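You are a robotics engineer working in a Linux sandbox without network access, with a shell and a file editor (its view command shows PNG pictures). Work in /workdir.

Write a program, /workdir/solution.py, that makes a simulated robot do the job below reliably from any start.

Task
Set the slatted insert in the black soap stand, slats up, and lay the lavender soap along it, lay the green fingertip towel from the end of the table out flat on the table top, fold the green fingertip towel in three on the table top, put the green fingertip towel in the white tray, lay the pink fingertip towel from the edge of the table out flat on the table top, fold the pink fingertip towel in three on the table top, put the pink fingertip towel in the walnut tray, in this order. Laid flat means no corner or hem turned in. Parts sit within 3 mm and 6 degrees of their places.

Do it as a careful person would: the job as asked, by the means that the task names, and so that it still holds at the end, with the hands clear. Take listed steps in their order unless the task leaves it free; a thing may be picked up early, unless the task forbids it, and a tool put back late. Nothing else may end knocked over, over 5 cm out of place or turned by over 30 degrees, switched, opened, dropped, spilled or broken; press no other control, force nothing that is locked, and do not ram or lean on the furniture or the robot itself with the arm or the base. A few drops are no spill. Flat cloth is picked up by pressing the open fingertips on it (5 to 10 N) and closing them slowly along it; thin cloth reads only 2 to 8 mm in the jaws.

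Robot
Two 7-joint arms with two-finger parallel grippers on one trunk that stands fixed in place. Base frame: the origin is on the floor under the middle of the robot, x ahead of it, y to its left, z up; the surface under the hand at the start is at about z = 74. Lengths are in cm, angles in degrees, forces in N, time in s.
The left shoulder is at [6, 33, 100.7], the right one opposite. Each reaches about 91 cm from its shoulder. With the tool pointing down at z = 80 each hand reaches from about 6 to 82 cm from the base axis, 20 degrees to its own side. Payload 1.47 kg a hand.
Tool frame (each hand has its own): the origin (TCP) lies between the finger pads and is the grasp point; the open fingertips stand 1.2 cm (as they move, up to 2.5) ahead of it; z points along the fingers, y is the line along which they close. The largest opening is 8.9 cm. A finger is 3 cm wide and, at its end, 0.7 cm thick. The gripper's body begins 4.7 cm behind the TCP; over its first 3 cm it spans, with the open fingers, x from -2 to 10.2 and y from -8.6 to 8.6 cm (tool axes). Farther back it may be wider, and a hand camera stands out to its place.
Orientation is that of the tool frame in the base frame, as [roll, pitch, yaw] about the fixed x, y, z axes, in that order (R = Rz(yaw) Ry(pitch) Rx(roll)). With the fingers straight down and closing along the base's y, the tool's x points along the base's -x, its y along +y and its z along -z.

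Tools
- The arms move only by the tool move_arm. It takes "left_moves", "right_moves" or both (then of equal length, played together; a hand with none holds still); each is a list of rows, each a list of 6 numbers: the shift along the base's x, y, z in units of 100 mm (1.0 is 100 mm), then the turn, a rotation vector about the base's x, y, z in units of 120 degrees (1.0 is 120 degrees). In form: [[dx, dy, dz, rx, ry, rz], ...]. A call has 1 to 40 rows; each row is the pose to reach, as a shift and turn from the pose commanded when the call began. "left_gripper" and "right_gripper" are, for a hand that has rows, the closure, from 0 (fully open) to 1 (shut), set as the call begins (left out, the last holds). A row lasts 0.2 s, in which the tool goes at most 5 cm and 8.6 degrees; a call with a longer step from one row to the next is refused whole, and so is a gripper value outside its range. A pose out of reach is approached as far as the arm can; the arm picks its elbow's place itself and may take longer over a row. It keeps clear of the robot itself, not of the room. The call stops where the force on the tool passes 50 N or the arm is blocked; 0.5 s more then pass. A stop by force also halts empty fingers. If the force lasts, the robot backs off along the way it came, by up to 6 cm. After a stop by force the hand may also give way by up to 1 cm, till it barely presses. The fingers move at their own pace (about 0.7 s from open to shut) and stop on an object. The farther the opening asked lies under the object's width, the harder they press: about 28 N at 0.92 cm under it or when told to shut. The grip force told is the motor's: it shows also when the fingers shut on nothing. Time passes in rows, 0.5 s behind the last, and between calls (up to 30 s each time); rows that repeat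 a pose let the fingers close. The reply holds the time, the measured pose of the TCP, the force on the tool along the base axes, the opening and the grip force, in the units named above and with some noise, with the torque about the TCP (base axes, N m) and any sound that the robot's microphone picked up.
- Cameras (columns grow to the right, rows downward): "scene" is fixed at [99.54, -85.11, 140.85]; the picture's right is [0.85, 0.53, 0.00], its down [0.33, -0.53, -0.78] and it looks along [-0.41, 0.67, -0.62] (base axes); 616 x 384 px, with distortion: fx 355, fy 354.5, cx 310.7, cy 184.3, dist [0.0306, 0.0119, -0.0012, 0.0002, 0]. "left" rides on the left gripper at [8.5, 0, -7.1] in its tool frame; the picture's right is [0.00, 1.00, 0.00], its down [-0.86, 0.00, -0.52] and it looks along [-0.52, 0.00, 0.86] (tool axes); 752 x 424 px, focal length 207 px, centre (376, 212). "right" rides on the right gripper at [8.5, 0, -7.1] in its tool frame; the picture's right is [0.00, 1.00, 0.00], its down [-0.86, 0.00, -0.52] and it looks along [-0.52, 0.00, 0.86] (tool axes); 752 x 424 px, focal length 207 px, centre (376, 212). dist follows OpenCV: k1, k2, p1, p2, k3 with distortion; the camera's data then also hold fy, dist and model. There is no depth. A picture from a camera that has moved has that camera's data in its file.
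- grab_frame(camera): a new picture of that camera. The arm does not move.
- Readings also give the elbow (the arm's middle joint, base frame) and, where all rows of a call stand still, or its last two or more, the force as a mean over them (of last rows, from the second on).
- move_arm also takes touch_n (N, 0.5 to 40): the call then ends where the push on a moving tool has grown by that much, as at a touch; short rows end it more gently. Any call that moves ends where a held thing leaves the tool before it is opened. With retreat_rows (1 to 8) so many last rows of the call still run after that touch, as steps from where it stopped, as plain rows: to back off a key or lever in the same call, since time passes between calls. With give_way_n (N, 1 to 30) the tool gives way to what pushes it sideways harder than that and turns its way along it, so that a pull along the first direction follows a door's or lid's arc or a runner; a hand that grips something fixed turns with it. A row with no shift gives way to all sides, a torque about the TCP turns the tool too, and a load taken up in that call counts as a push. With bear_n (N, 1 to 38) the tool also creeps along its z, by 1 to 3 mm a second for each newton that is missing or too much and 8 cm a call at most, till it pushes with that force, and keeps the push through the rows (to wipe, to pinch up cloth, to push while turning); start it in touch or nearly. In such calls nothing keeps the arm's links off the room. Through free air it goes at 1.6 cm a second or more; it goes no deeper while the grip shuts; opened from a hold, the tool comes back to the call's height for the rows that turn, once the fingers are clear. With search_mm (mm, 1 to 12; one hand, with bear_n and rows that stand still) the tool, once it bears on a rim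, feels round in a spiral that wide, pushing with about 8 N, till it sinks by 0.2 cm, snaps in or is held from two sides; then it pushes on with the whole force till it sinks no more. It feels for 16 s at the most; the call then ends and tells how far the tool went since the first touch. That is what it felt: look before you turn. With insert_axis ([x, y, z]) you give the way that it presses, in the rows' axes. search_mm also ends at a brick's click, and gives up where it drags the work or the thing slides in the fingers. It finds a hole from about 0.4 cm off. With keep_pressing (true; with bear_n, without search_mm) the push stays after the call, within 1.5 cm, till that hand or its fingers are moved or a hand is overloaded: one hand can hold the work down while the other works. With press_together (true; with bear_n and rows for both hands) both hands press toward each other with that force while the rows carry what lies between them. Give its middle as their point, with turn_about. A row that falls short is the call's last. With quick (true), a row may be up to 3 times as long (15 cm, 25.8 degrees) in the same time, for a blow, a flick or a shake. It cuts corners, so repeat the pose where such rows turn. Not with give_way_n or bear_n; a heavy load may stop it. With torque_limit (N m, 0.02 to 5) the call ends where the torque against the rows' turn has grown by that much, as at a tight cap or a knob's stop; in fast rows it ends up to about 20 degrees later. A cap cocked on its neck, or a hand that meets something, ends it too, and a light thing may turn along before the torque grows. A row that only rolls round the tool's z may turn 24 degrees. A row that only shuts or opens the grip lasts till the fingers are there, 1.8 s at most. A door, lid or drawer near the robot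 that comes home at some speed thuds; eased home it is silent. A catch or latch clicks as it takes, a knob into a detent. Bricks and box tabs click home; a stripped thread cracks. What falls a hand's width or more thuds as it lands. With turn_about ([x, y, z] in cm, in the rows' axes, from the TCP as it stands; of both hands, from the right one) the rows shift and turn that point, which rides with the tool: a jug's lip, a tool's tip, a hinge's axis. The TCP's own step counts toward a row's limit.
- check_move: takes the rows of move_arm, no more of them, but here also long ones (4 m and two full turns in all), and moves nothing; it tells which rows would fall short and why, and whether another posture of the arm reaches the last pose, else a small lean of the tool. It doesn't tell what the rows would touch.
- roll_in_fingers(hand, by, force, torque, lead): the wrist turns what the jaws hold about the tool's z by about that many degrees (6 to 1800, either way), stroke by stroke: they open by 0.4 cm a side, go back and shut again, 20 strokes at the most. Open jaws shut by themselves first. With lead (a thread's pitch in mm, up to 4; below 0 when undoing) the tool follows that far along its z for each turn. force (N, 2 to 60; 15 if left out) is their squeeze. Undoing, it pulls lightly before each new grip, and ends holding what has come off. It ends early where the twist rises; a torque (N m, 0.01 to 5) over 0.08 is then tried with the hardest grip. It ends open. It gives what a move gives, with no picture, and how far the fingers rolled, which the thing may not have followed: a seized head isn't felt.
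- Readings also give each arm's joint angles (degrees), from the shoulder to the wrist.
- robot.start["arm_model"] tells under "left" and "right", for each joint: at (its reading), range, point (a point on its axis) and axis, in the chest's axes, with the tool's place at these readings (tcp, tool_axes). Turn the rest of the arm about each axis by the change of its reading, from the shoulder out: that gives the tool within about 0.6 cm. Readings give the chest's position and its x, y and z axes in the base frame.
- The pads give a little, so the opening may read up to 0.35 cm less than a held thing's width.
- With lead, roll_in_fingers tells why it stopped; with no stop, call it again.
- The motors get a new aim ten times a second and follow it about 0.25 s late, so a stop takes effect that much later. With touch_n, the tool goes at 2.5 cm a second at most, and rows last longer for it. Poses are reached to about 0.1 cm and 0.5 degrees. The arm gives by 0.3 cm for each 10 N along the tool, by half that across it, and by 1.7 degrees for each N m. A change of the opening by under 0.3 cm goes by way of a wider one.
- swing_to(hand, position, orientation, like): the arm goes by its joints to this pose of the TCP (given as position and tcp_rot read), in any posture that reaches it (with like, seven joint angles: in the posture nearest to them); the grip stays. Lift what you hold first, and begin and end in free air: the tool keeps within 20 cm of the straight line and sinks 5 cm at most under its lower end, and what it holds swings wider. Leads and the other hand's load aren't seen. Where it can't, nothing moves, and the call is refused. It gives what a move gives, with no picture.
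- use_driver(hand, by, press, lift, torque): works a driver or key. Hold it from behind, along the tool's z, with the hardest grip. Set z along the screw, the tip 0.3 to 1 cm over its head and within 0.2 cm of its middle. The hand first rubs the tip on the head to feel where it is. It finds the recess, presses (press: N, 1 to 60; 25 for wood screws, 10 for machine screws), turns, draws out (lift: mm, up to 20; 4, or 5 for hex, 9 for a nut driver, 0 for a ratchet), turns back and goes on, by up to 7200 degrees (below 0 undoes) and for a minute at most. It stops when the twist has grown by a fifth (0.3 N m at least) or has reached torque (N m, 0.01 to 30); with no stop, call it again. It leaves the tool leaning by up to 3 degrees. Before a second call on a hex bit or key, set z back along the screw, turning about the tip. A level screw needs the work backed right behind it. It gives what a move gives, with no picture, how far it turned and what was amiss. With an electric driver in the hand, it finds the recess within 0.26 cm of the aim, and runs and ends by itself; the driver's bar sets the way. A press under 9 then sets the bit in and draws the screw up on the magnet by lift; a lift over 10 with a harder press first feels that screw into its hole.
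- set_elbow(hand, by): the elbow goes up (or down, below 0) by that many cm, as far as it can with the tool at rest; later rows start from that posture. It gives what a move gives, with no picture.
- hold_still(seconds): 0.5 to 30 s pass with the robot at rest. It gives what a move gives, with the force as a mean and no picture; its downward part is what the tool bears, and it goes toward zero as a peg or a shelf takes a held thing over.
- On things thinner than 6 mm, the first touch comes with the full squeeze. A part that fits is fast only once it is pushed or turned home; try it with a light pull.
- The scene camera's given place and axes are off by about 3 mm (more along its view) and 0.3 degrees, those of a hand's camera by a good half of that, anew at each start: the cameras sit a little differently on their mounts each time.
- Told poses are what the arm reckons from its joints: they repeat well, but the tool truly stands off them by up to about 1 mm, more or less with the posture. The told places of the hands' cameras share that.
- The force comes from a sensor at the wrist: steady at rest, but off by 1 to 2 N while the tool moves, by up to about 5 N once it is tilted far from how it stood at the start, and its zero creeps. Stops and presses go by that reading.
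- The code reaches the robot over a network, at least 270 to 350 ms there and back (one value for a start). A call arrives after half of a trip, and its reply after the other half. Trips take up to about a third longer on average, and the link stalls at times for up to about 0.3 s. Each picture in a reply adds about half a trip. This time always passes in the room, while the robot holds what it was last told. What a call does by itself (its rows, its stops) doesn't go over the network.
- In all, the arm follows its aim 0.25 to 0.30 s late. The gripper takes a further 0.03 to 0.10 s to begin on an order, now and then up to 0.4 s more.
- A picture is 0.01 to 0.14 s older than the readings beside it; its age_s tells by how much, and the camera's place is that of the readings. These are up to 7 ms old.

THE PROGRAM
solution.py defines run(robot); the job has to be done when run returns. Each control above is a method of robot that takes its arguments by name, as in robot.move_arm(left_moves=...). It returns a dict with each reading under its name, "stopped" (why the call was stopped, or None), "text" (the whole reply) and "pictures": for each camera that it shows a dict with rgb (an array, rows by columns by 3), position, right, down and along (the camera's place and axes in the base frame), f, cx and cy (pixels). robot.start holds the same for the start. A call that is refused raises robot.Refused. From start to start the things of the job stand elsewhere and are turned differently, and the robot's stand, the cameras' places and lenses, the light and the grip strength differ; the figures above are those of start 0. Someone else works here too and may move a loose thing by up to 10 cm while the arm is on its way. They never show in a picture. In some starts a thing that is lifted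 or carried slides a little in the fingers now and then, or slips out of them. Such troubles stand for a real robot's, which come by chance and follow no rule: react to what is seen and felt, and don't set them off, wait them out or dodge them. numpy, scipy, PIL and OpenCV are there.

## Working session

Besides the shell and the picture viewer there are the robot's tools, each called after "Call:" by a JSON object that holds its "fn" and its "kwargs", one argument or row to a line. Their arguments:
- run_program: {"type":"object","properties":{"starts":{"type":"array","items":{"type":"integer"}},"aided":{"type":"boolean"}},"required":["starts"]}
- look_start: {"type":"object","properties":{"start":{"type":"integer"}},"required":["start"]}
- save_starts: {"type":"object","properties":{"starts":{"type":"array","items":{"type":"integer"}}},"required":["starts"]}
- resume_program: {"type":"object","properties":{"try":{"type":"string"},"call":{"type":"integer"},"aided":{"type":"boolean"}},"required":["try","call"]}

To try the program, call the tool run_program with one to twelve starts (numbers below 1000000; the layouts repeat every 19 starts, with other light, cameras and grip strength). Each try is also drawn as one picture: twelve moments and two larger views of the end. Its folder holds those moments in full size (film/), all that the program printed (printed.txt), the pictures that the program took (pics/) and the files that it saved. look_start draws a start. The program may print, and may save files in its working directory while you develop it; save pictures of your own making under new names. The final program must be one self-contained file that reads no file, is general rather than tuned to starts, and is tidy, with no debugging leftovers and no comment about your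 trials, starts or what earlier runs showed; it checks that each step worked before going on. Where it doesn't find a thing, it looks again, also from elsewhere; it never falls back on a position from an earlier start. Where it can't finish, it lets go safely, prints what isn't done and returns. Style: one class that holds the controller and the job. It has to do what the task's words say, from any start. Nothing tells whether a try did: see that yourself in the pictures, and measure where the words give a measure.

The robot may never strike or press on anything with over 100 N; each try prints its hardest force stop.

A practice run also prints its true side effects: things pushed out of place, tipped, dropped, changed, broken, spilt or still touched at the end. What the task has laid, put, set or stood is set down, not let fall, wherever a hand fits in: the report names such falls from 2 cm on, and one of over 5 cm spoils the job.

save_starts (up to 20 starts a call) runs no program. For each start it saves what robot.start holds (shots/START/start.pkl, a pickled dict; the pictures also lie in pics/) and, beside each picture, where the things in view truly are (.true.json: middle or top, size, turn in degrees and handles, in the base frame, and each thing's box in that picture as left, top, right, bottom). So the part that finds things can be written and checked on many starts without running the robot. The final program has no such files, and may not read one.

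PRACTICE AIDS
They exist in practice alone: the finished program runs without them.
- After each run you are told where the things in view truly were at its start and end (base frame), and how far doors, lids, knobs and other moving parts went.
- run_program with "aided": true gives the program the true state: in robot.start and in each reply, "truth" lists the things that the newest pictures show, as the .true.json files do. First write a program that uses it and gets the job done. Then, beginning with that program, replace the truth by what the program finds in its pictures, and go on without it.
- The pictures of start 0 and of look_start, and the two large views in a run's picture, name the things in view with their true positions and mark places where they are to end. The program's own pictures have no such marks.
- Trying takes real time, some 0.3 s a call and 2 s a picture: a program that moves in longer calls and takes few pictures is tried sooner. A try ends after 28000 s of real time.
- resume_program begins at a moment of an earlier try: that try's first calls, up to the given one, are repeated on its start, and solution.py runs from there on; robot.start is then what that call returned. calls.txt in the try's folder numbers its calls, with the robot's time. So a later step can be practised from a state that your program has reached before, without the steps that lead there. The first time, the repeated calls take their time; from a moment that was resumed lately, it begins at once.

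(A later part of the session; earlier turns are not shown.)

```bash
cd /workdir && cat src/e_fold.py
```

```text
    # ------------------------------------------------------------------ folding and putting away

    def is_strip(self, ring, length):
        """True if a rim is that of a towel folded in three."""
        _, *sides = self.box(ring)
        third = LONG * SHORT / length / 3
        self.log("strip?", np.round(sides, 1), round(self.area(ring), 2))  # DEV
        return (abs(max(sides) - length) < 2.2 and min(sides) < third + 3.3
                and 0.28 < self.area(ring) < 0.43 and self.area(ring) * LONG * SHORT > 0.8 * sides[0] * sides[1])

    def fold_in_three(self, ring):
        """Takes up the far fold line at both ends and lays it on the near hem. Gives the length of the strip."""
        place, depth, width = self.box(ring)
        third, length = (LONG / 3, SHORT) if depth > width else (SHORT / 3, LONG)
        ahead, aside, radius = direction(place[2]), direction(place[2] + 90), third - 1.75
        spots = {h: place[:2] + (third / 2 + 0.8) * ahead + SIDE[h] * (width / 2 - 2) * aside for h in HANDS}
        course = [(radius * (np.cos(t) - 1), 0.6 + (radius - 0.6) * np.sin(t)) for t in np.radians(range(30, 180, 30))]
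        course.append((-0.9 - 2 * radius, 1.6))
        if (self.pinch({h: (*spots[h], SIDE[h] * 270 + place[2]) for h in HANDS}, 3.5)
                and self.carry({h: [[*(spots[h] + u * ahead), z] for u, z in course] for h in HANDS}, 10)):
            self.release(HANDS, 4.5)
        self.let_go()
        return length

    def look_at_tray(self, tray):
        x, y = self.places[tray][:2]
        self.travel({"right": [x - 1.5, y, 28, -180, 13]}, JAWS)
        return self.picture("right")

    def locate_tray(self, tray):
        """Measures where an empty tray stands now."""
        for _ in range(3):
            picture, expected = self.look_at_tray(tray), self.places[tray]
            clear, rough = self.find(picture, tray, expected, 34)
            self.log("tray", tray, round(clear, 2), rough)  # DEV
            if clear < 0.5:
                self.look_around(tray)
                continue
            self.places[tray] = self.fit(picture, tray, rough, span=(0.6, 0.4, 4))[1]
            if distance(rough, expected) < 4:
                return
        raise LookupError("cannot find: " + tray)

    def scoop_up(self, colour, ring):
        """Slips a finger under one end of the strip to take all three layers. Gives the way that end points, or None."""
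        place, _, width = self.box(ring)
        ends = []
        for side in (-1, 1):
            outward = side * direction(place[2] + 90)
            spot = ring[(ring - place[:2]) @ outward > width / 2 - 3].mean(0)
            spot += (width / 2 - (spot - place[:2]) @ outward) * outward
            ends.append((min(self.off(spot, "walnut tray"), distance(self.places["pink"], spot).min() - 2 if colour == "green" else 20),
                         side, spot - 2.2 * outward, outward))
        _, side, spot, outward = max(ends, key=lambda end: end[0])
        if self.pinch({"right": (*spot, place[2] - 180, 0, 18 * side)}, 6.4, 3):
            if self.gap("right") > 0.7 and self.carry({"right": [[*(spot - 6 * outward), 10]]}) and self.gap("right") > 0.62:
                return outward
            self.move({"right": [[*(spot - 1.5 * outward), 2.2]]}, speed=10)
        return None

    def lay_in_tray(self, outward, length, tray):
        """Lets the strip hang before the table and draws it over the tray's near rim, which smooths its layers."""
        goal, (x, y, _, yaw, *_) = self.places[tray], self.pose("right")
        along = direction(goal[2])
        first, last = (self.bounds[0] - 3.5 - goal[0]) / along[0], length / 2 - 2.5
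        course = (first, length + 2), (first, 10), (-10, 7), (4, 5), (last, 4.5), (last - 1, 2.2)
        route = [[*(goal[:2] + u * along), z] for u, z in course]
        route[0].append(yaw + wrap(goal[2] - heading(outward)))
        route[3] += [route[0][3], 0, 0]
        if self.carry({"right": [[x + 3, y, length + 2], route[0]]}) and self.carry({"right": route[1:]}, 11):
            self.release(["right"], 4.5)
        self.let_go()

    def lies_in_tray(self, colour, length):
        """True if the towel lies folded within the rim of its tray."""
        tray = TRAY[colour]
        picture = self.look_at_tray(tray)
        score, place = self.fit(picture, tray, self.places[tray])
        ring = self.outline(picture, colour, place, height=2.0)
        if ring is None:
            return False
        self.places[colour], beyond = ring, outside(ring, place, *SHAPE[tray][:2]).max()
        self.log("in tray?", round(score, 2), round(distance(place, self.places[tray]), 2), round(beyond, 2))  # DEV
        return self.is_strip(ring, length) and distance(place, self.places[tray]) < 1.2 and beyond < 0.3

    def put_in_tray(self, colour, length):
        """Puts the folded towel in its tray. True if it lies there neatly."""
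        self.locate_tray(TRAY[colour])
        for _ in range(4):
            ring = self.survey(colour, height=1.6)
            if not self.is_strip(ring, length):
                break
            self.tag = "tray"  # DEV
            outward = self.scoop_up(colour, ring)
            if outward is not None:
                self.lay_in_tray(outward, length, TRAY[colour])
                return self.lies_in_tray(colour, length)
            self.let_go()
        return False

    def put_away(self, colour):
        """Lays a towel flat, folds it and puts it in its tray; begins again where a step went wrong."""
        self.find_free_area("pink" if colour == "green" else None)
        for _ in range(6):
            ring = self.lay_flat(colour)
            if ring is None:
                break
            self.tag = "fold"  # DEV
            if self.put_in_tray(colour, self.fold_in_three(ring)):
                return True
        return False

    def do_job(self):
        steps = [("set the insert in the stand and lay the soap on it", self.set_up_stand),
                 ("lay out, fold and put away the green towel", lambda: self.put_away("green")),
                 ("lay out, fold and put away the pink towel", lambda: self.put_away("pink")),
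                 ("leave the soap in its place", lambda: self.set_in_stand("soap", slack=0.45))]
        try:
            self.take_posture()
            self.look_around(*SHAPE, *CLOTH)
            self.find_free_area("pink")
            while steps and steps[0][1]():
                self.log("DONE", steps[0][0])  # DEV
                steps.pop(0)
        except (LookupError, self.robot.Refused) as error:
            print("Stopped:", error)
        self.let_go()
        self.take_posture()
        for name, _ in steps:
            print("Not done:", name)


def run(robot):
    Job(robot).do_job()
```

```bash
cd /workdir && cat src/d_cloth.py
```

```text
    # ------------------------------------------------------------------ the rim of a towel

    @staticmethod
    def area(ring):
        """The area within a rim, as a share of a flat towel's."""
        return cv2.contourArea(ring.astype(np.float32)) / (LONG * SHORT)

    @staticmethod
    def box(ring):
        """The smallest rectangle round a rim: its place (heading within 45 degrees of x), depth and width."""
        centre, size, angle = cv2.minAreaRect(ring.astype(np.float32))
        return np.r_[centre, wrap(angle, 90)], *(size[::-1] if abs(wrap(angle, 180)) > 45 else size)

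    @staticmethod
    def angles(ring, near, far):
        """The inner angle at each point of a rim, between its stretches from near to far points away."""
        ahead, behind = (np.roll(ring, way * far, 0) - np.roll(ring, way * near, 0) for way in (-1, 1))
        return (heading(behind.T) - heading(ahead.T)) % 360

    @staticmethod
    def arc(ring, first, last):
        return np.roll(ring, -first, 0)[:(last - first) % len(ring) + 1]

    @staticmethod
    def bulge(arc):
        return np.abs((arc - arc[0]) @ direction(heading(arc[-1] - arc[0]) + 90)).max()

    @staticmethod
    def inward(ring, point):
        return unit(ring[distance(ring, point) < 6].mean(0) - point + 0.05 * (ring.mean(0) - point))

    def corners(self, ring):
        """The tips of a rim, as {index: fault}. A true corner of one layer is sharp, square and evenly lit."""
        sharp, angle = self.angles(ring, 0, 10), self.angles(ring, 2, 16)
        faults = {}
        for k in np.flatnonzero((sharp == ndimage.minimum_filter1d(sharp, 21, mode="wrap")) & (sharp < 170)):
            light = self.shading[distance(self.shading, ring[k]) < 3.5, 2]
            uneven = light.std() if len(light) > 20 else 0.1
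            faults[k] = max(sharp[k] - 100, 0) / 12 + abs(angle[k] - 91) / 40 + np.log(max(uneven, 0.015) / 0.015)
        return faults

    def whole_hems(self, ring):
        """Stretches of a rim that may be a whole hem between two true corners, as (fault, start, end)."""
        corners, hems = self.corners(ring), []
        for a, b in itertools.permutations(corners, 2):
            misfit = np.abs(distance(ring[a], ring[b]) + 1 - [SHORT, LONG]).min()
            hems.append((misfit / 2 + self.bulge(self.arc(ring, a, b)) / 1.5 + (corners[a] + corners[b]) / 2, ring[a], ring[b]))
        return hems

    def is_flat(self, ring):
        """True if the rim has four straight sides of full length: no corner or hem is turned in."""
        corners = [np.argmin(distance(ring, corner)) for corner in box_corners(*self.box(ring))]
        sides = [self.arc(ring, a, b) for a, b in zip(corners, np.roll(corners, -1))]
        lengths, bulge = np.array([distance(s[0], s[-1]) for s in sides]), max(self.bulge(s) for s in sides)
        self.log("flat?", np.round(lengths, 1), round(bulge, 1), round(self.area(ring), 2))  # DEV
        whole = any(np.all(lengths > np.array(full) - 2) for full in ([LONG, SHORT] * 2, [SHORT, LONG] * 2))
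        return whole and bulge < 0.85 and self.area(ring) > 0.935

    # ------------------------------------------------------------------ handling cloth

    def survey(self, colour, centre=None, height=0.4):
        """A towel's rim as seen from above the middle of the free area, or from above another spot."""
        x, y = self.middle if centre is None else centre[:2]
        hand = "left" if y > self.middle[1] + 10 and not self.holding else "right"
        self.colour = colour  # DEV
        self.travel({hand: [max(x - 1.5, RAISED[hand]), y, 28, SIDE[hand] * 180, 13]}, JAWS)
        picture = self.picture(hand)
        heap = self.outline(picture, "pink", (x, y)) if colour == "green" and centre is None else None
        if heap is not None:
            self.places["pink"] = heap
        ring = self.outline(picture, colour, (x, y), height=height)
        if ring is None:
            self.let_go()
            self.look_around(colour)
            ring = self.places[colour]
        self.places[colour] = ring
        return ring

    def room(self, colour, xy):
        """How far a point is from the table's edges, the trays' rims, the stand and the other towel."""
        others = [distance(self.places[c], xy).min() for c in CLOTH if c != colour]
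        return min(xy[0] - self.bounds[0], self.bounds[2] - xy[1], self.off(xy, "stand") - 2, *others,
                   *(abs(self.off(xy, tray)) for tray in TRAY.values()))

    def pinch(self, grasps, opening=4.5, above=2.0):
        """Presses the open fingertips on cloth and closes them along it. A grasp is a pose without a height."""
        if not self.travel({h: [x, y, above, *stance] for h, (x, y, *stance) in grasps.items()}, opening):
            return False
        self.move({h: [[*grasp[:2], -0.3]] for h, grasp in grasps.items()}, speed=2.5, touch_n=4)
        if len(grasps) > 1:
            self.jaws(grasps, None, rows=4, bear_n=6)
        self.jaws(grasps, 0, bear_n=6)
        self.holding |= set(grasps)
        if all(self.gap(h) > 0.2 for h in grasps):
            return True
        self.release(grasps, opening)
        return False

    def pinch_either_way(self, hand, spot, closing, above=2.0):
        """Pinches along a heading or, where the cloth will not buckle that way, across it."""
        return any(self.pinch({hand: (*spot, self.yaw_for(hand, closing + twist))}, above=above) for twist in (0, 90))

    def has_cloth(self):
        return all(self.gap(h) > 0.1 for h in self.holding)

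    def carry(self, routes, speed=16):
        return self.has_cloth() and self.move(routes, speed) and self.has_cloth()

    def let_go(self):
        """Lays what the hands hold on the free area and opens them."""
        routes = {}
        for h in self.holding:
            x, y, height = self.pose(h)[:3]
            if height > 9:
                y = np.clip(y, self.middle[1] - 14 + 6 * SIDE[h], self.middle[1] + 14 + 6 * SIDE[h])
                routes[h] = [[self.middle[0] - 6, y, height], [self.middle[0] + 8, y, 3.5]]
            else:
                routes[h] = [[x, y, min(height, 3.5)]] * 2
        if routes:
            self.move(routes, speed=14)
            self.release(list(routes), 5)

    # ------------------------------------------------------------------ laying a towel flat

    def pick_up(self, hand, colour):
        """Lifts a towel by a spot well within it and clear of other things."""
        ring = self.places[colour]
        spots = [ring.mean(0) + share * (point - ring.mean(0)) for point in ring[::8] for share in (0, 0.35, 0.7)]
        spot = max(spots, key=lambda xy: min(self.room(colour, xy), distance(ring, xy).min() + 1))
        return (self.pinch_either_way(hand, spot, 0, above=7)
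                and self.carry({hand: [[*spot, 9], [max(spot[0], RAISED[hand]), spot[1], 30]]}))

    def clear_free_area(self):
        """Moves the pink towel, which lies in the green one's way, to the far left corner."""
        goal = np.array([self.middle[0] + 21, self.bounds[2] - 13])
        if self.pick_up("left", "pink") and self.carry({"left": [[*goal, 28], [*goal, 4]]}):
            self.release(["left"], 5)
        self.let_go()
        self.survey("pink", goal)
        self.find_free_area("pink")

    def trail(self, spot, closing):
        """Lifts the towel with the left hand and draws it out over the free area, so that a corner trails last."""
        x, y = self.middle
        course = [[x - 12 + 26 * share, y - 19 + 37 * share, z] for share, z in ((0, 38), (0.75, 20), (1, 8))]
        return (self.pinch_either_way("left", spot, closing, above=5)
                and self.carry({"left": [[max(spot[0], RAISED["left"]), spot[1], 36], [*course[0], 145]]}, 24)
                and self.carry({"left": course[1:]}, 18))

    def draw_taut(self, x, y, height, yaw, widest):
        """Lifts the towel between both hands and pulls it just taut. Gives half the distance between the hands."""
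        half = min(distance(self.pose("left"), self.pose("right")) - 0.6, widest - 4) / 2
        if self.carry({h: [[*self.pose(h)[:2], 9], [x, y + SIDE[h] * half, height, SIDE[h] * yaw]] for h in HANDS}, 18):
            self.move({h: [[x, y + SIDE[h] * widest / 2, height]] for h in HANDS}, speed=2.5, touch_n=2)
        self.log("drawn", distance(self.pose("left"), self.pose("right")))  # DEV
        return distance(self.pose("left"), self.pose("right")) / 2 - 0.15

    def lay_doubled(self, colour, ring, tip):
        """Takes one hem beside the trailing corner as well and lays the towel doubled, with the other hem in the open."""
        held, choices = self.pose("left")[:2], []
        for way in (1, -1):
            arc = ring[(tip + way * np.arange(self.far)) % len(ring)]
            spot = arc[-1] + self.deep * direction(heading(arc[-1] - arc[-16]) + way * 90)
            aside = abs((spot - held) @ direction(heading(ring[tip] - held) + 90))
            choices.append((aside - self.bulge(arc[4:]) - 5 * max(3 - self.room(colour, spot), 0), spot))
        spot = max(choices, key=lambda choice: choice[0])[1]
        if distance(spot, held) > 18 and self.pinch_either_way("right", spot, heading(held - spot)):
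            x, y = self.middle + [0, 3]
            half = self.draw_taut(x - 11, y, 27, 180, 38)
            self.carry({h: [[x + 11.5, y + SIDE[h] * half, 2.5]] for h in HANDS})

    def open_out(self, colour, ring):
        """One try at opening a crumpled towel out so far that a whole hem shows."""
        choices = []
        for k, fault in self.corners(ring).items():
            inward = self.inward(ring, ring[k])
            spot = ring[k] + 3 * inward
            awkward = max(3.5 - self.room(colour, spot), 0) + max(self.middle[1] - 20 - spot[1], 0) + max(spot[0] - 72, 0)
            choices.append((fault + 3 * awkward, spot, heading(inward)))
        fault, spot, closing = min(choices, key=lambda choice: choice[0], default=(np.inf, None, None))
        if fault > 15:
            if self.pick_up("right", colour):
                self.carry({"right": [[*(self.middle - [6, 4]), 30]]})
        elif self.trail(spot, closing):
            ring = self.survey(colour)
            if self.holding:
                tip = int(np.argmax(distance(ring, self.pose("left"))))
                length, angle = distance(ring[tip], self.pose("left")), self.angles(ring, 2, 16)[tip]
                self.log("trailed", round(length, 1), round(angle))  # DEV
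                if length > 24 and angle < 115:
                    self.tag = "doubled%d" % self.far  # DEV
                    self.lay_doubled(colour, ring, tip)

    @staticmethod
    def hem_grasps(start, end):
        """The way a hem faces (1 away from the robot, -1 toward it) and the grasps at its corners."""
        along = unit(end - start)
        outward = np.array([along[1], -along[0]])
        way = 1 if outward[0] > 0 else -1
        spots = [end - 2 * along - 1.2 * outward, start + 2 * along - 1.2 * outward][::way]
        return way, {h: (*spot, SIDE[h] * 270 + heading(way * outward)) for h, spot in zip(HANDS, spots)}

    def lay_by_hem(self, start, end):
        """Takes a hem by its corners, lets the towel hang and lays it on the free area with that hem leading."""
        way, grasps = self.hem_grasps(start, end)
        depth = LONG if distance(start, end) < 27.6 else SHORT
        (x, y), hang = self.middle - [way * depth / 2, 0], depth - 3.75
        if self.pinch(grasps, 3.5):
            half = self.draw_taut(x - way * 1.6, y, hang + 5, 270, LONG - 3)
            course = (-1.6, hang + 2.75), (-0.6, hang - 0.75), (6.4, hang - 2.75), (hang - 3.85, 6), (hang + 1.7, 3.5), (hang + 0.3, 1.2)
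            if self.carry({h: [[x + way * u, y + SIDE[h] * half, z] for u, z in course] for h in HANDS}):
                self.release(HANDS, 4.5)
        return way

    def lay_flat(self, colour):
        """Lays a towel out flat on the free area. Gives its rim, or None."""
        ring, way, lays = self.survey(colour, self.places[colour].mean(0)), 0, 0
        for _ in range(30):
            if (colour == "green" and distance(ring.mean(0), self.middle) < 20
                    and outside(self.places["pink"], np.r_[self.middle, 0], 32, 35.6).min() < 0):
                self.tag = "clear"  # DEV
                self.clear_free_area()
                ring = self.survey(colour)
            if self.is_flat(ring) and distance(ring.mean(0), self.middle) < 5:
                return ring
            hems = [(fault + way * unit(b - a)[1], a, b) for fault, a, b in self.whole_hems(ring)
                    if fault < 3.2 and abs(unit(b - a)[1]) > 0.64
                    and all(self.room(colour, np.array(g[:2])) > 1.4 and SIDE[h] * (g[1] - self.middle[1]) > -8
                            for h, g in self.hem_grasps(a, b)[1].items())]
            if hems and self.area(ring) > 0.42 and lays < (6 if self.area(ring) > 0.75 else 2):
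                self.tag = "hem"; self.log("hems", [round(h[0], 1) for h in hems])  # DEV
                way, lays = self.lay_by_hem(*min(hems, key=lambda hem: hem[0])[1:]), lays + 1
            else:
                self.tag = "trail"; self.vary()  # DEV
                self.open_out(colour, ring)
                way = lays = 0
            self.let_go()
            ring = self.survey(colour)
        return None
```

```bash
cd /workdir && cat src/b_eye.py src/c_parts.py
```

```text
    # ------------------------------------------------------------------ seeing

    def picture(self, hand):
        return dict(self.call("grab_frame", camera=hand)["pictures"][hand], gap=self.gap(hand))

    @staticmethod
    def project(picture, points):
        rays = np.asarray(points, float) - picture["position"]
        depth = np.maximum(rays @ picture["along"], 1e-3)
        x, y = rays @ picture["right"] / depth, rays @ picture["down"] / depth
        if "dist" in picture:
            k1, k2, p1, p2, k3 = picture["dist"]
            r = x * x + y * y
            gain = 1 + r * (k1 + r * (k2 + r * k3))
            x, y = x * gain + 2 * p1 * x * y + p2 * (r + 2 * x * x), y * gain + p1 * (r + 2 * y * y) + 2 * p2 * x * y
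        pixels = [picture["cx"] - 0.5 + picture["f"] * x, picture["cy"] - 0.5 + picture.get("fy", picture["f"]) * y]
        return np.clip(np.stack(pixels, -1), -1e4, 1e4).astype(np.float32)

    def top_view(self, picture, centre, half, height, cell):
        """A map of the picture at one height: each cell's place and its tint against the wood (NaN where unseen)."""
        image = cv2.GaussianBlur(picture["rgb"].astype(np.float32), (0, 0), 0.7)
        rows, columns = np.indices(image.shape[:2])
        down, aside = (rows - picture["cy"]) / picture["f"], np.abs(columns - picture["cx"]) / picture["f"]
        inner = picture["gap"] / 24 - 0.03
        fingers = (down > 0.03 + picture["gap"] / 80) & (aside > inner) & (aside < inner + 0.1 + down)
        image[fingers | (down > 0.7)] = np.nan
        steps = np.arange(-half, half, cell)
        xy = np.stack(np.meshgrid(centre[0] + steps, centre[1] + steps, indexing="ij"), -1)
        pixels = self.project(picture, np.dstack([xy, np.full(xy.shape[:2], TABLE + height)]))
        log = np.log(cv2.remap(image, pixels, None, cv2.INTER_LINEAR, borderValue=[np.nan] * 3) + 4)
        tint = np.stack([log[..., 0] - log[..., 1], log[..., 2] - log[..., 1], log[..., 1]], -1)
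        wood = np.array([0.24, -0.42, 0.0])
        for radius in (0.2, 0.1):
            alike = (distance(tint, wood) < radius) & (tint[..., 2] > 3.8)
            wood = np.median(tint[alike], axis=0) if alike.any() else wood
        return xy, tint - wood

    def on_table(self, xy):
        near, right, left = self.bounds
        return (xy[..., 0] > near + 0.2) & (xy[..., 1] > right) & (xy[..., 1] < left - 0.2)

    def off(self, xy, thing):
        return outside(xy, self.places[thing], *SHAPE[thing][:2])

    def measure_table(self, pictures):
        found = []
        for picture in pictures:
            xy, tint = self.top_view(picture, (60, -25), 95, 0, 0.25)
            wood = ndimage.binary_opening((distance(tint, [0, 0]) < 0.17) & (tint[..., 2] > -0.8), iterations=2)
            labels = ndimage.label(wood)[0]
            wood = labels == np.argmax(np.bincount(labels[wood], minlength=1))
            near = np.percentile(xy[wood.argmax(0)[wood.any(0)], 0, 0], 12)
            found.append((near, *np.percentile(xy[wood][:, 1], [0.2, 99.8])))
        found = np.array(found)
        self.bounds = found[:, 0].mean(), found[:, 1].min(), found[:, 2].max()

    def find(self, picture, thing, centre, half, foot=0.0):
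        """Where a thing is roughly, and how clearly it shows: the insert by its slots, the others by their tint."""
        length, width, height, _ = SHAPE[thing]
        xy, tint = self.top_view(picture, centre, half, foot + 0.7 * height, 0.25)
        tint[..., 2] = np.maximum(tint[..., 2], -1.5 if thing == "insert" else -0.7)
        if thing == "insert":
            like = 2 * np.minimum(tint[..., 2], 0.3)
        else:
            like = np.clip(2.5 * np.exp(-0.5 * np.sum(((tint - TINT[thing][0]) / TINT[thing][1]) ** 2, -1)) - 0.45, 0, 1)
        like = np.float32(np.nan_to_num(like) * self.on_table(xy))
        steps = np.arange(-int(2.3 * length) - 9, int(2.3 * length) + 10) * 0.25
        grid = np.stack(np.meshgrid(steps, steps, indexing="ij"), -1)
        best = (0.0, np.r_[centre[:2], 0])
        for angle in range(-90, 90, 5):
            out, aside = outside(grid, np.array([0, 0, angle]), length, width), grid @ direction(angle + 90)
            masks = [(out < 0, (out > 0.3) & (out < 2))]
            if thing == "insert":
                masks = [((out < 0) & (np.abs(aside - slat) < 0.3), (out < 0) & (np.abs(aside - slot) < 0.25))
                         for slot, slat in ((-1.57, -0.78), (0, -0.78), (0, 0.78), (1.57, 0.78))]
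            score = np.min([cv2.filter2D(like, -1, more / more.sum() - less / less.sum(), borderType=cv2.BORDER_CONSTANT)
                            for more, less in masks], axis=0)
            k = np.unravel_index(np.argmax(score), score.shape)
            if score[k] > best[0]:
                best = (score[k], np.r_[xy[k], angle])
        return best

    @staticmethod
    def blocks(thing):
        """A thing's shape as convex point clouds: one rounded box, or the insert's four slats."""
        length, width, height, radius = SHAPE[thing]
        boxes = [(0, width, 0)]
        if thing == "insert":
            boxes = [(y, 0.9, 0.9) for y in np.linspace(0.45 - width / 2, width / 2 - 0.45, 4)]
        ball = radius * np.array([unit(v) for v in itertools.product(range(-2, 3), repeat=3)])
        cores = [itertools.product((radius - length / 2, length / 2 - radius), (y - w / 2 + radius, y + w / 2 - radius),
                                   (foot + radius, height - radius)) for y, w, foot in boxes]
        return [(np.array(list(core))[:, None] + ball).reshape(-1, 3) for core in cores]

    def fit(self, picture, thing, place, foot=0.0, span=(1.2, 0.7, 9)):
        """Refines a place until the thing's outline lies on the picture's edges. Gives the edges' strength too."""
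        rgb = picture["rgb"].astype(np.float32)
        colours = np.sqrt(rgb + 4) @ np.float32([[1, -1, 0], [0, -1, 1], [0.15, 0.15, 0.15]]).T
        if thing == "stand":    # its rim glints, so only the step from grey inside to wood outside counts
            colours = 0.05 * (rgb[..., 0] - rgb[..., 2])

        def pixels(points, places):
            c, s = direction(places[:, 2:3])
            return self.project(picture, np.stack([places[:, :1] + c * points[:, 0] - s * points[:, 1],
                                                   places[:, 1:2] + s * points[:, 0] + c * points[:, 1],
                                                   0 * c + points[:, 2] + TABLE + foot], -1))

        for blur, scale in ((1.6, 1), (0.8, 0.3), (0.8, 0.08)):
            points, normals = [], []
            for block in self.blocks(thing):
                seen = pixels(block, place[None])[0]
                hull = cv2.convexHull(seen, returnPoints=False)[:, 0]
                for a, b in zip(hull, np.roll(hull, -1)):
                    hidden = thing == "stand" and unit(seen[b] - seen[a])[0] < -0.5    # the soap may cover this end
                    count = 0 if hidden else min(round(distance(seen[a], seen[b]) / 3), 60)
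                    points += [block[a] + (block[b] - block[a]) * (k + 0.5) / count for k in range(count)]
                    normals += [unit(seen[b] - seen[a])[::-1] * [1.5 * blur, -1.5 * blur]] * count
            trials = np.array(list(itertools.product(*(np.linspace(-1, 1, n) for n in (17, 13, 9))))) * span * scale
            places = place + trials @ turn([0, 0, 1], place[2]).T
            at, normals = pixels(np.array(points), places), np.float32(normals)
            image = cv2.GaussianBlur(colours, (0, 0), blur)
            jump = cv2.remap(image, at + normals, None, cv2.INTER_LINEAR) - cv2.remap(image, at - normals, None, cv2.INTER_LINEAR)
            score = np.sqrt(np.maximum(jump, 0) if thing == "stand" else np.linalg.norm(jump, axis=-1)).mean(1)
            place = places[np.argmax(score)]
        return score.max(), place

    def outline(self, picture, colour, centre, half=34, height=0.4):
        """The rim of a towel as an anticlockwise ring of points 0.25 cm apart, or None."""
        xy, tint = self.top_view(picture, centre, half, height, 0.1)
        own = CLOTH[colour]
        share = tint[..., :2] @ own[:2] / (own[:2] @ own[:2])
        aside = np.abs(tint[..., :2] @ unit([-own[1], own[0]]))
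        mask = ((share > 0.5) & (share < 1.6) & (aside < 0.15) & (tint[..., 2] > -1.4)
                & (tint[..., 0] + tint[..., 2] < own[0] + own[2] + 0.42) & self.on_table(xy))
        if colour == "pink":
            mask &= (self.off(xy, "walnut tray") > 3) | (tint @ [1, 1, 0.25] > 0.27)
        mask = cv2.morphologyEx(mask.astype(np.uint8), cv2.MORPH_OPEN, np.ones((5, 5), np.uint8))
        contour = max(cv2.findContours(mask, cv2.RETR_EXTERNAL, cv2.CHAIN_APPROX_NONE)[0], key=cv2.contourArea, default=None)
        if contour is None or cv2.contourArea(contour) < 6000:
            return None
        inner = cv2.erode(mask, np.ones((13, 13), np.uint8)) > 0
        self.shading = np.c_[xy[inner], cv2.blur(np.nan_to_num(tint[..., 2]), (7, 7))[inner]]
        ring = ndimage.gaussian_filter1d(xy[contour[:, 0, 1], contour[:, 0, 0]], 2, axis=0, mode="wrap")
        if cv2.contourArea(ring.astype(np.float32), oriented=True) < 0:
            ring = ring[::-1]
        run = np.r_[0, np.cumsum(distance(ring[1:], ring[:-1]))]
        return np.stack([np.interp(np.arange(0, run[-1], 0.25), run, ring[:, k]) for k in range(2)], -1)

    def look_around(self, *things):
        """Finds things or towels from high over the table, from other viewpoints if need be."""
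        missing = list(things)
        for spots in VIEWPOINTS:
            self.travel({h: [x, y, 38, SIDE[h] * 180, pitch] for h, (x, y, pitch) in zip(HANDS, spots)}, JAWS)
            pictures = [self.picture(h) for h in HANDS]
            if self.bounds is None:
                self.measure_table(pictures)
            for thing in list(missing):
                if thing in CLOTH:
                    rings = [self.outline(p, thing, (60, -10), 65, 1.0) for p in pictures if thing == "green" or "walnut tray" in self.places]
                    seen = [(self.area(ring) * 10, ring) for ring in rings if ring is not None]
                else:
                    seen = [self.find(p, thing, (60, -20), 62) for p in pictures]
                score, place = max(seen, key=lambda pair: pair[0], default=(0, None))
                self.log("look", thing, round(score, 2), place if thing in SHAPE else place is not None and place.mean(0))  # DEV
                if score > 0.55:
                    self.places[thing] = place
                    missing.remove(thing)
            if not missing:
                return
        raise LookupError("cannot find: " + ", ".join(missing))

    def find_free_area(self, other=None):
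        """The middle of the table's free part: between the trays and the other towel, before the stand."""
        right = max(box_corners(self.places[t], *SHAPE[t][:2])[:, 1].max() for t in ("walnut tray", "white tray"))
        left = self.places[other][:, 1].min() if other else self.bounds[2]
        self.middle = np.array([self.bounds[0] + 17.5, right + np.clip((left - right) / 2, 17.5, 21)])

    # ------------------------------------------------------------------ the soap stand

    def approach_for(self, hand, place):
        """The least pitch at which a hand reaches a place with its jaws across it, and the heading of its fingers."""
        radial = heading(place[:2] - SHOULDER[hand][:2])
        head = radial + wrap(place[2] - radial, 180)
        for pitch in range(0, 34, 2):
            pose = [*place[:2], 1, 180 + head, pitch]
            if self.stretch_of(hand, pose, self.axes_of(pose)) < REACH - 0.4:
                return pitch, head
        return np.inf, head

    def plan_for(self, part):
        """The hand and pitch to take a part with, and whether that grip will do at the stand too."""
        pitches = {h: [self.approach_for(h, self.places[t])[0] for t in (part, "stand")] for h in HANDS}
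        nearest = sorted(HANDS, key=lambda h: distance(SHOULDER[h], self.places[part]))
        hand = min(nearest, key=lambda h: max(pitches[h]))
        if max(pitches[hand]) <= 12:
            return hand, max(pitches[hand]), True
        hand = min(nearest, key=lambda h: pitches[h][0])
        return hand, pitches[hand][0], False

    def over(self, hand, place, height, pitch):
        """The pose at which the lower corners of the pads are this high over the middle of a place."""
        head = self.approach_for(hand, place)[1]
        xy = place[:2] + min(0.035 * pitch, 0.7) * direction(head)
        return [*xy, height + 1.5 * np.sin(np.radians(pitch)), SIDE[hand] * 180 + head, pitch]

    def look_closely(self, hand, thing, pitch):
        """Hovers over a thing and measures it. Gives the picture, or None if the thing is no longer under the hand."""
        expected = self.places[thing]
        x, y, height, yaw, _ = self.over(hand, expected, 9, pitch)
        back = (4 if thing == "stand" else 0) * direction(yaw)
        self.travel({hand: [x + back[0], y + back[1], height, yaw, pitch]}, JAWS)
        picture = self.picture(hand)
        score, place = self.fit(picture, thing, expected)
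        self.log("close", thing, round(score, 2), place, expected)  # DEV
        if thing != "stand" or score < 0.8:
            clear, rough = self.find(picture, thing, expected, 20)
            self.log("rough", thing, round(clear, 2), rough)  # DEV
            if clear < 0.4:
                self.look_around(thing)
                return None
            score, place = max((score, place), self.fit(picture, thing, rough), key=lambda pair: pair[0])
        self.places[thing] = place
        return picture if distance(place, expected) < 2 and abs(wrap(place[2] - expected[2], 180)) < 15 else None

    def inspect_stand(self, hand, pitch):
        for _ in range(4):
            picture = self.look_closely(hand, "stand", pitch)
            if picture is not None:
                return picture
        raise LookupError("cannot find: stand")

    def seen_in_stand(self, picture, part):
        """Where a part lies in the stand, or None if it is not there."""
        place = stand = self.places["stand"]
        if part == "soap":
            clear, rough = self.find(picture, part, stand, 12, SEAT[part])
            if clear < 0.5 or distance(rough, stand) > 3.5:
                return None
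            place = np.r_[rough[:2], stand[2] + wrap(rough[2] - stand[2], 180)]
        score, place = self.fit(picture, part, place, SEAT[part], (1.5, 0.7, 9))
        self.log("in stand", part, round(score, 2), place - stand)  # DEV
        return place if score > 0.85 else None

    def slide_nearer(self, hand, part):
        """Draws a part that is too far to grip toward the robot, with the fingertips on its top."""
        place, top = self.places[part], SHAPE[part][2]
        radial = heading(place[:2] - SHOULDER[hand][:2])
        others = np.vstack([box_corners(self.places[t], *SHAPE[t][:2]) for t in SHAPE if t != part] + [self.places["green"]])
        goals = [place[:2] - 7 * direction(radial + swerve) for swerve in (0, 20, -20, 40, -40)]
        goal = max(goals, key=lambda xy: min(distance(others, xy).min(), 8))
        spot = place[:2] + 1.3 * direction(radial)
        self.travel({hand: [*spot, top + 2.5, SIDE[hand] * 180 + radial, 30]}, 2.5)
        self.move({hand: [[*spot, top - 0.3]]}, speed=2, touch_n=3)
        self.jaws([hand], None, bear_n=5)
        self.move({hand: [[*(spot + goal - place[:2]), self.pose(hand)[2]]]}, speed=4, bear_n=5)
        self.places[part] = np.r_[goal, place[2]]

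    def take_part(self, hand, part, pitch, foot, grip):
        width = SHAPE[part][1]
        self.move({hand: [self.over(hand, self.places[part], foot + SHAPE[part][2] + 1, pitch)]}, opening=width + 1.5)
        if self.move({hand: [self.over(hand, self.places[part], foot + grip, pitch)]}, speed=2.5, touch_n=6):
            self.jaws([hand], width - 1)
            if abs(self.gap(hand) - width) < 0.4:
                self.holding.add(hand)
                return True
            self.jaws([hand], width + 1.5)
        return False

    def set_down(self, hand, pose, above):
        """Lowers the held part until it rests. Gives how much higher that was than the pose."""
        self.move({hand: [[*pose[:2], self.pose(hand)[2], *pose[3:]], [*pose[:2], pose[2] + above]]}, speed=8)
        self.move({hand: [[*pose[:2], pose[2] - 0.7]]}, speed=1.2, touch_n=3)
        return self.pose(hand)[2] - pose[2]

    def carry_part(self, hand, part, place, pitch, grip):
        pose = self.over(hand, place, 3.8 + grip, pitch)
        self.move({hand: [[*self.pose(hand)[:2], pose[2]], pose]}, speed=14)
        return self.gap(hand) > SHAPE[part][1] - 0.5

    def seat_part(self, hand, part, goal, pitch, grip):
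        """Measures the part in the jaws over the stand and sets it in. The camera's own error cancels out."""
        score, held = self.fit(self.picture(hand), part, goal, 3.8, (1.8, 0.6, 6))
        self.log("held", round(score, 2), held - goal)  # DEV
        error = np.r_[(held - goal)[:2], 0]
        rest = self.set_down(hand, self.over(hand, goal - error, SEAT[part] + grip, pitch), 1.0)
        self.log("rest", rest)  # DEV
        return abs(rest) < 0.45

    def put_aside(self, hand, part, pitch, grip):
        other = self.places["soap" if part == "insert" else "insert"]
        spot = max((np.r_[self.middle + [2, y], 0] for y in (0, 9, -9)), key=lambda place: min(distance(place, other), 14))
        if self.carry_part(hand, part, spot, pitch, grip):
            self.set_down(hand, self.over(hand, spot, grip, pitch), 1.2)
        self.places[part] = spot

    def set_in_stand(self, part, slack=0.16):
        """Puts the insert into the stand, or the soap along the insert, and checks how it sits."""
        offset, drift, placed = np.zeros(3), np.zeros(3), False
        for _ in range(14):
            if not placed:
                hand, pitch, direct = self.plan_for(part)
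            self.log("plan", part, hand, pitch, direct)  # DEV
            if np.isinf(pitch):
                self.slide_nearer(hand, part)
                self.look_closely(hand, part, 25)
                continue
            lies = None
            if direct:
                picture = self.inspect_stand(hand, pitch)
                lies = self.seen_in_stand(picture, part)
                if part == "soap" and lies is None:
                    insert = self.seen_in_stand(picture, "insert")
                    if insert is None:
                        return False
                    offset = (insert - self.places["stand"]) / 2
            goal = self.places["stand"] + offset
            if lies is not None:
                self.places[part] = lies
                if distance(lies, goal) < slack and abs(lies[2] - goal[2]) < 3 + 3 * slack:
                    return True
                if placed and distance(lies, goal) < 0.5:
                    drift[:2] += 0.6 * (lies - goal)[:2]
                    slack += 0.04 * (slack < 0.25)
            placed = False
            if lies is None and (self.look_closely(hand, part, pitch) is None or self.plan_for(part)[0] != hand):
                continue
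            grip, goal = GRIP[part] if direct else 0.2, goal - drift
            if self.take_part(hand, part, pitch, 0 if lies is None else SEAT[part], grip):
                if direct and self.carry_part(hand, part, goal, pitch, grip) and self.seat_part(hand, part, goal, pitch, grip):
                    self.places[part], placed = goal, True
                elif self.gap(hand) > SHAPE[part][1] - 0.5:
                    self.put_aside(hand, part, pitch, grip)
                self.release([hand], SHAPE[part][1] + 1.2)
            self.move({hand: [[*self.pose(hand)[:2], 9]]})
        return False

    def set_up_stand(self):
        return any(self.set_in_stand("insert") and self.set_in_stand("soap") for _ in range(3))
```

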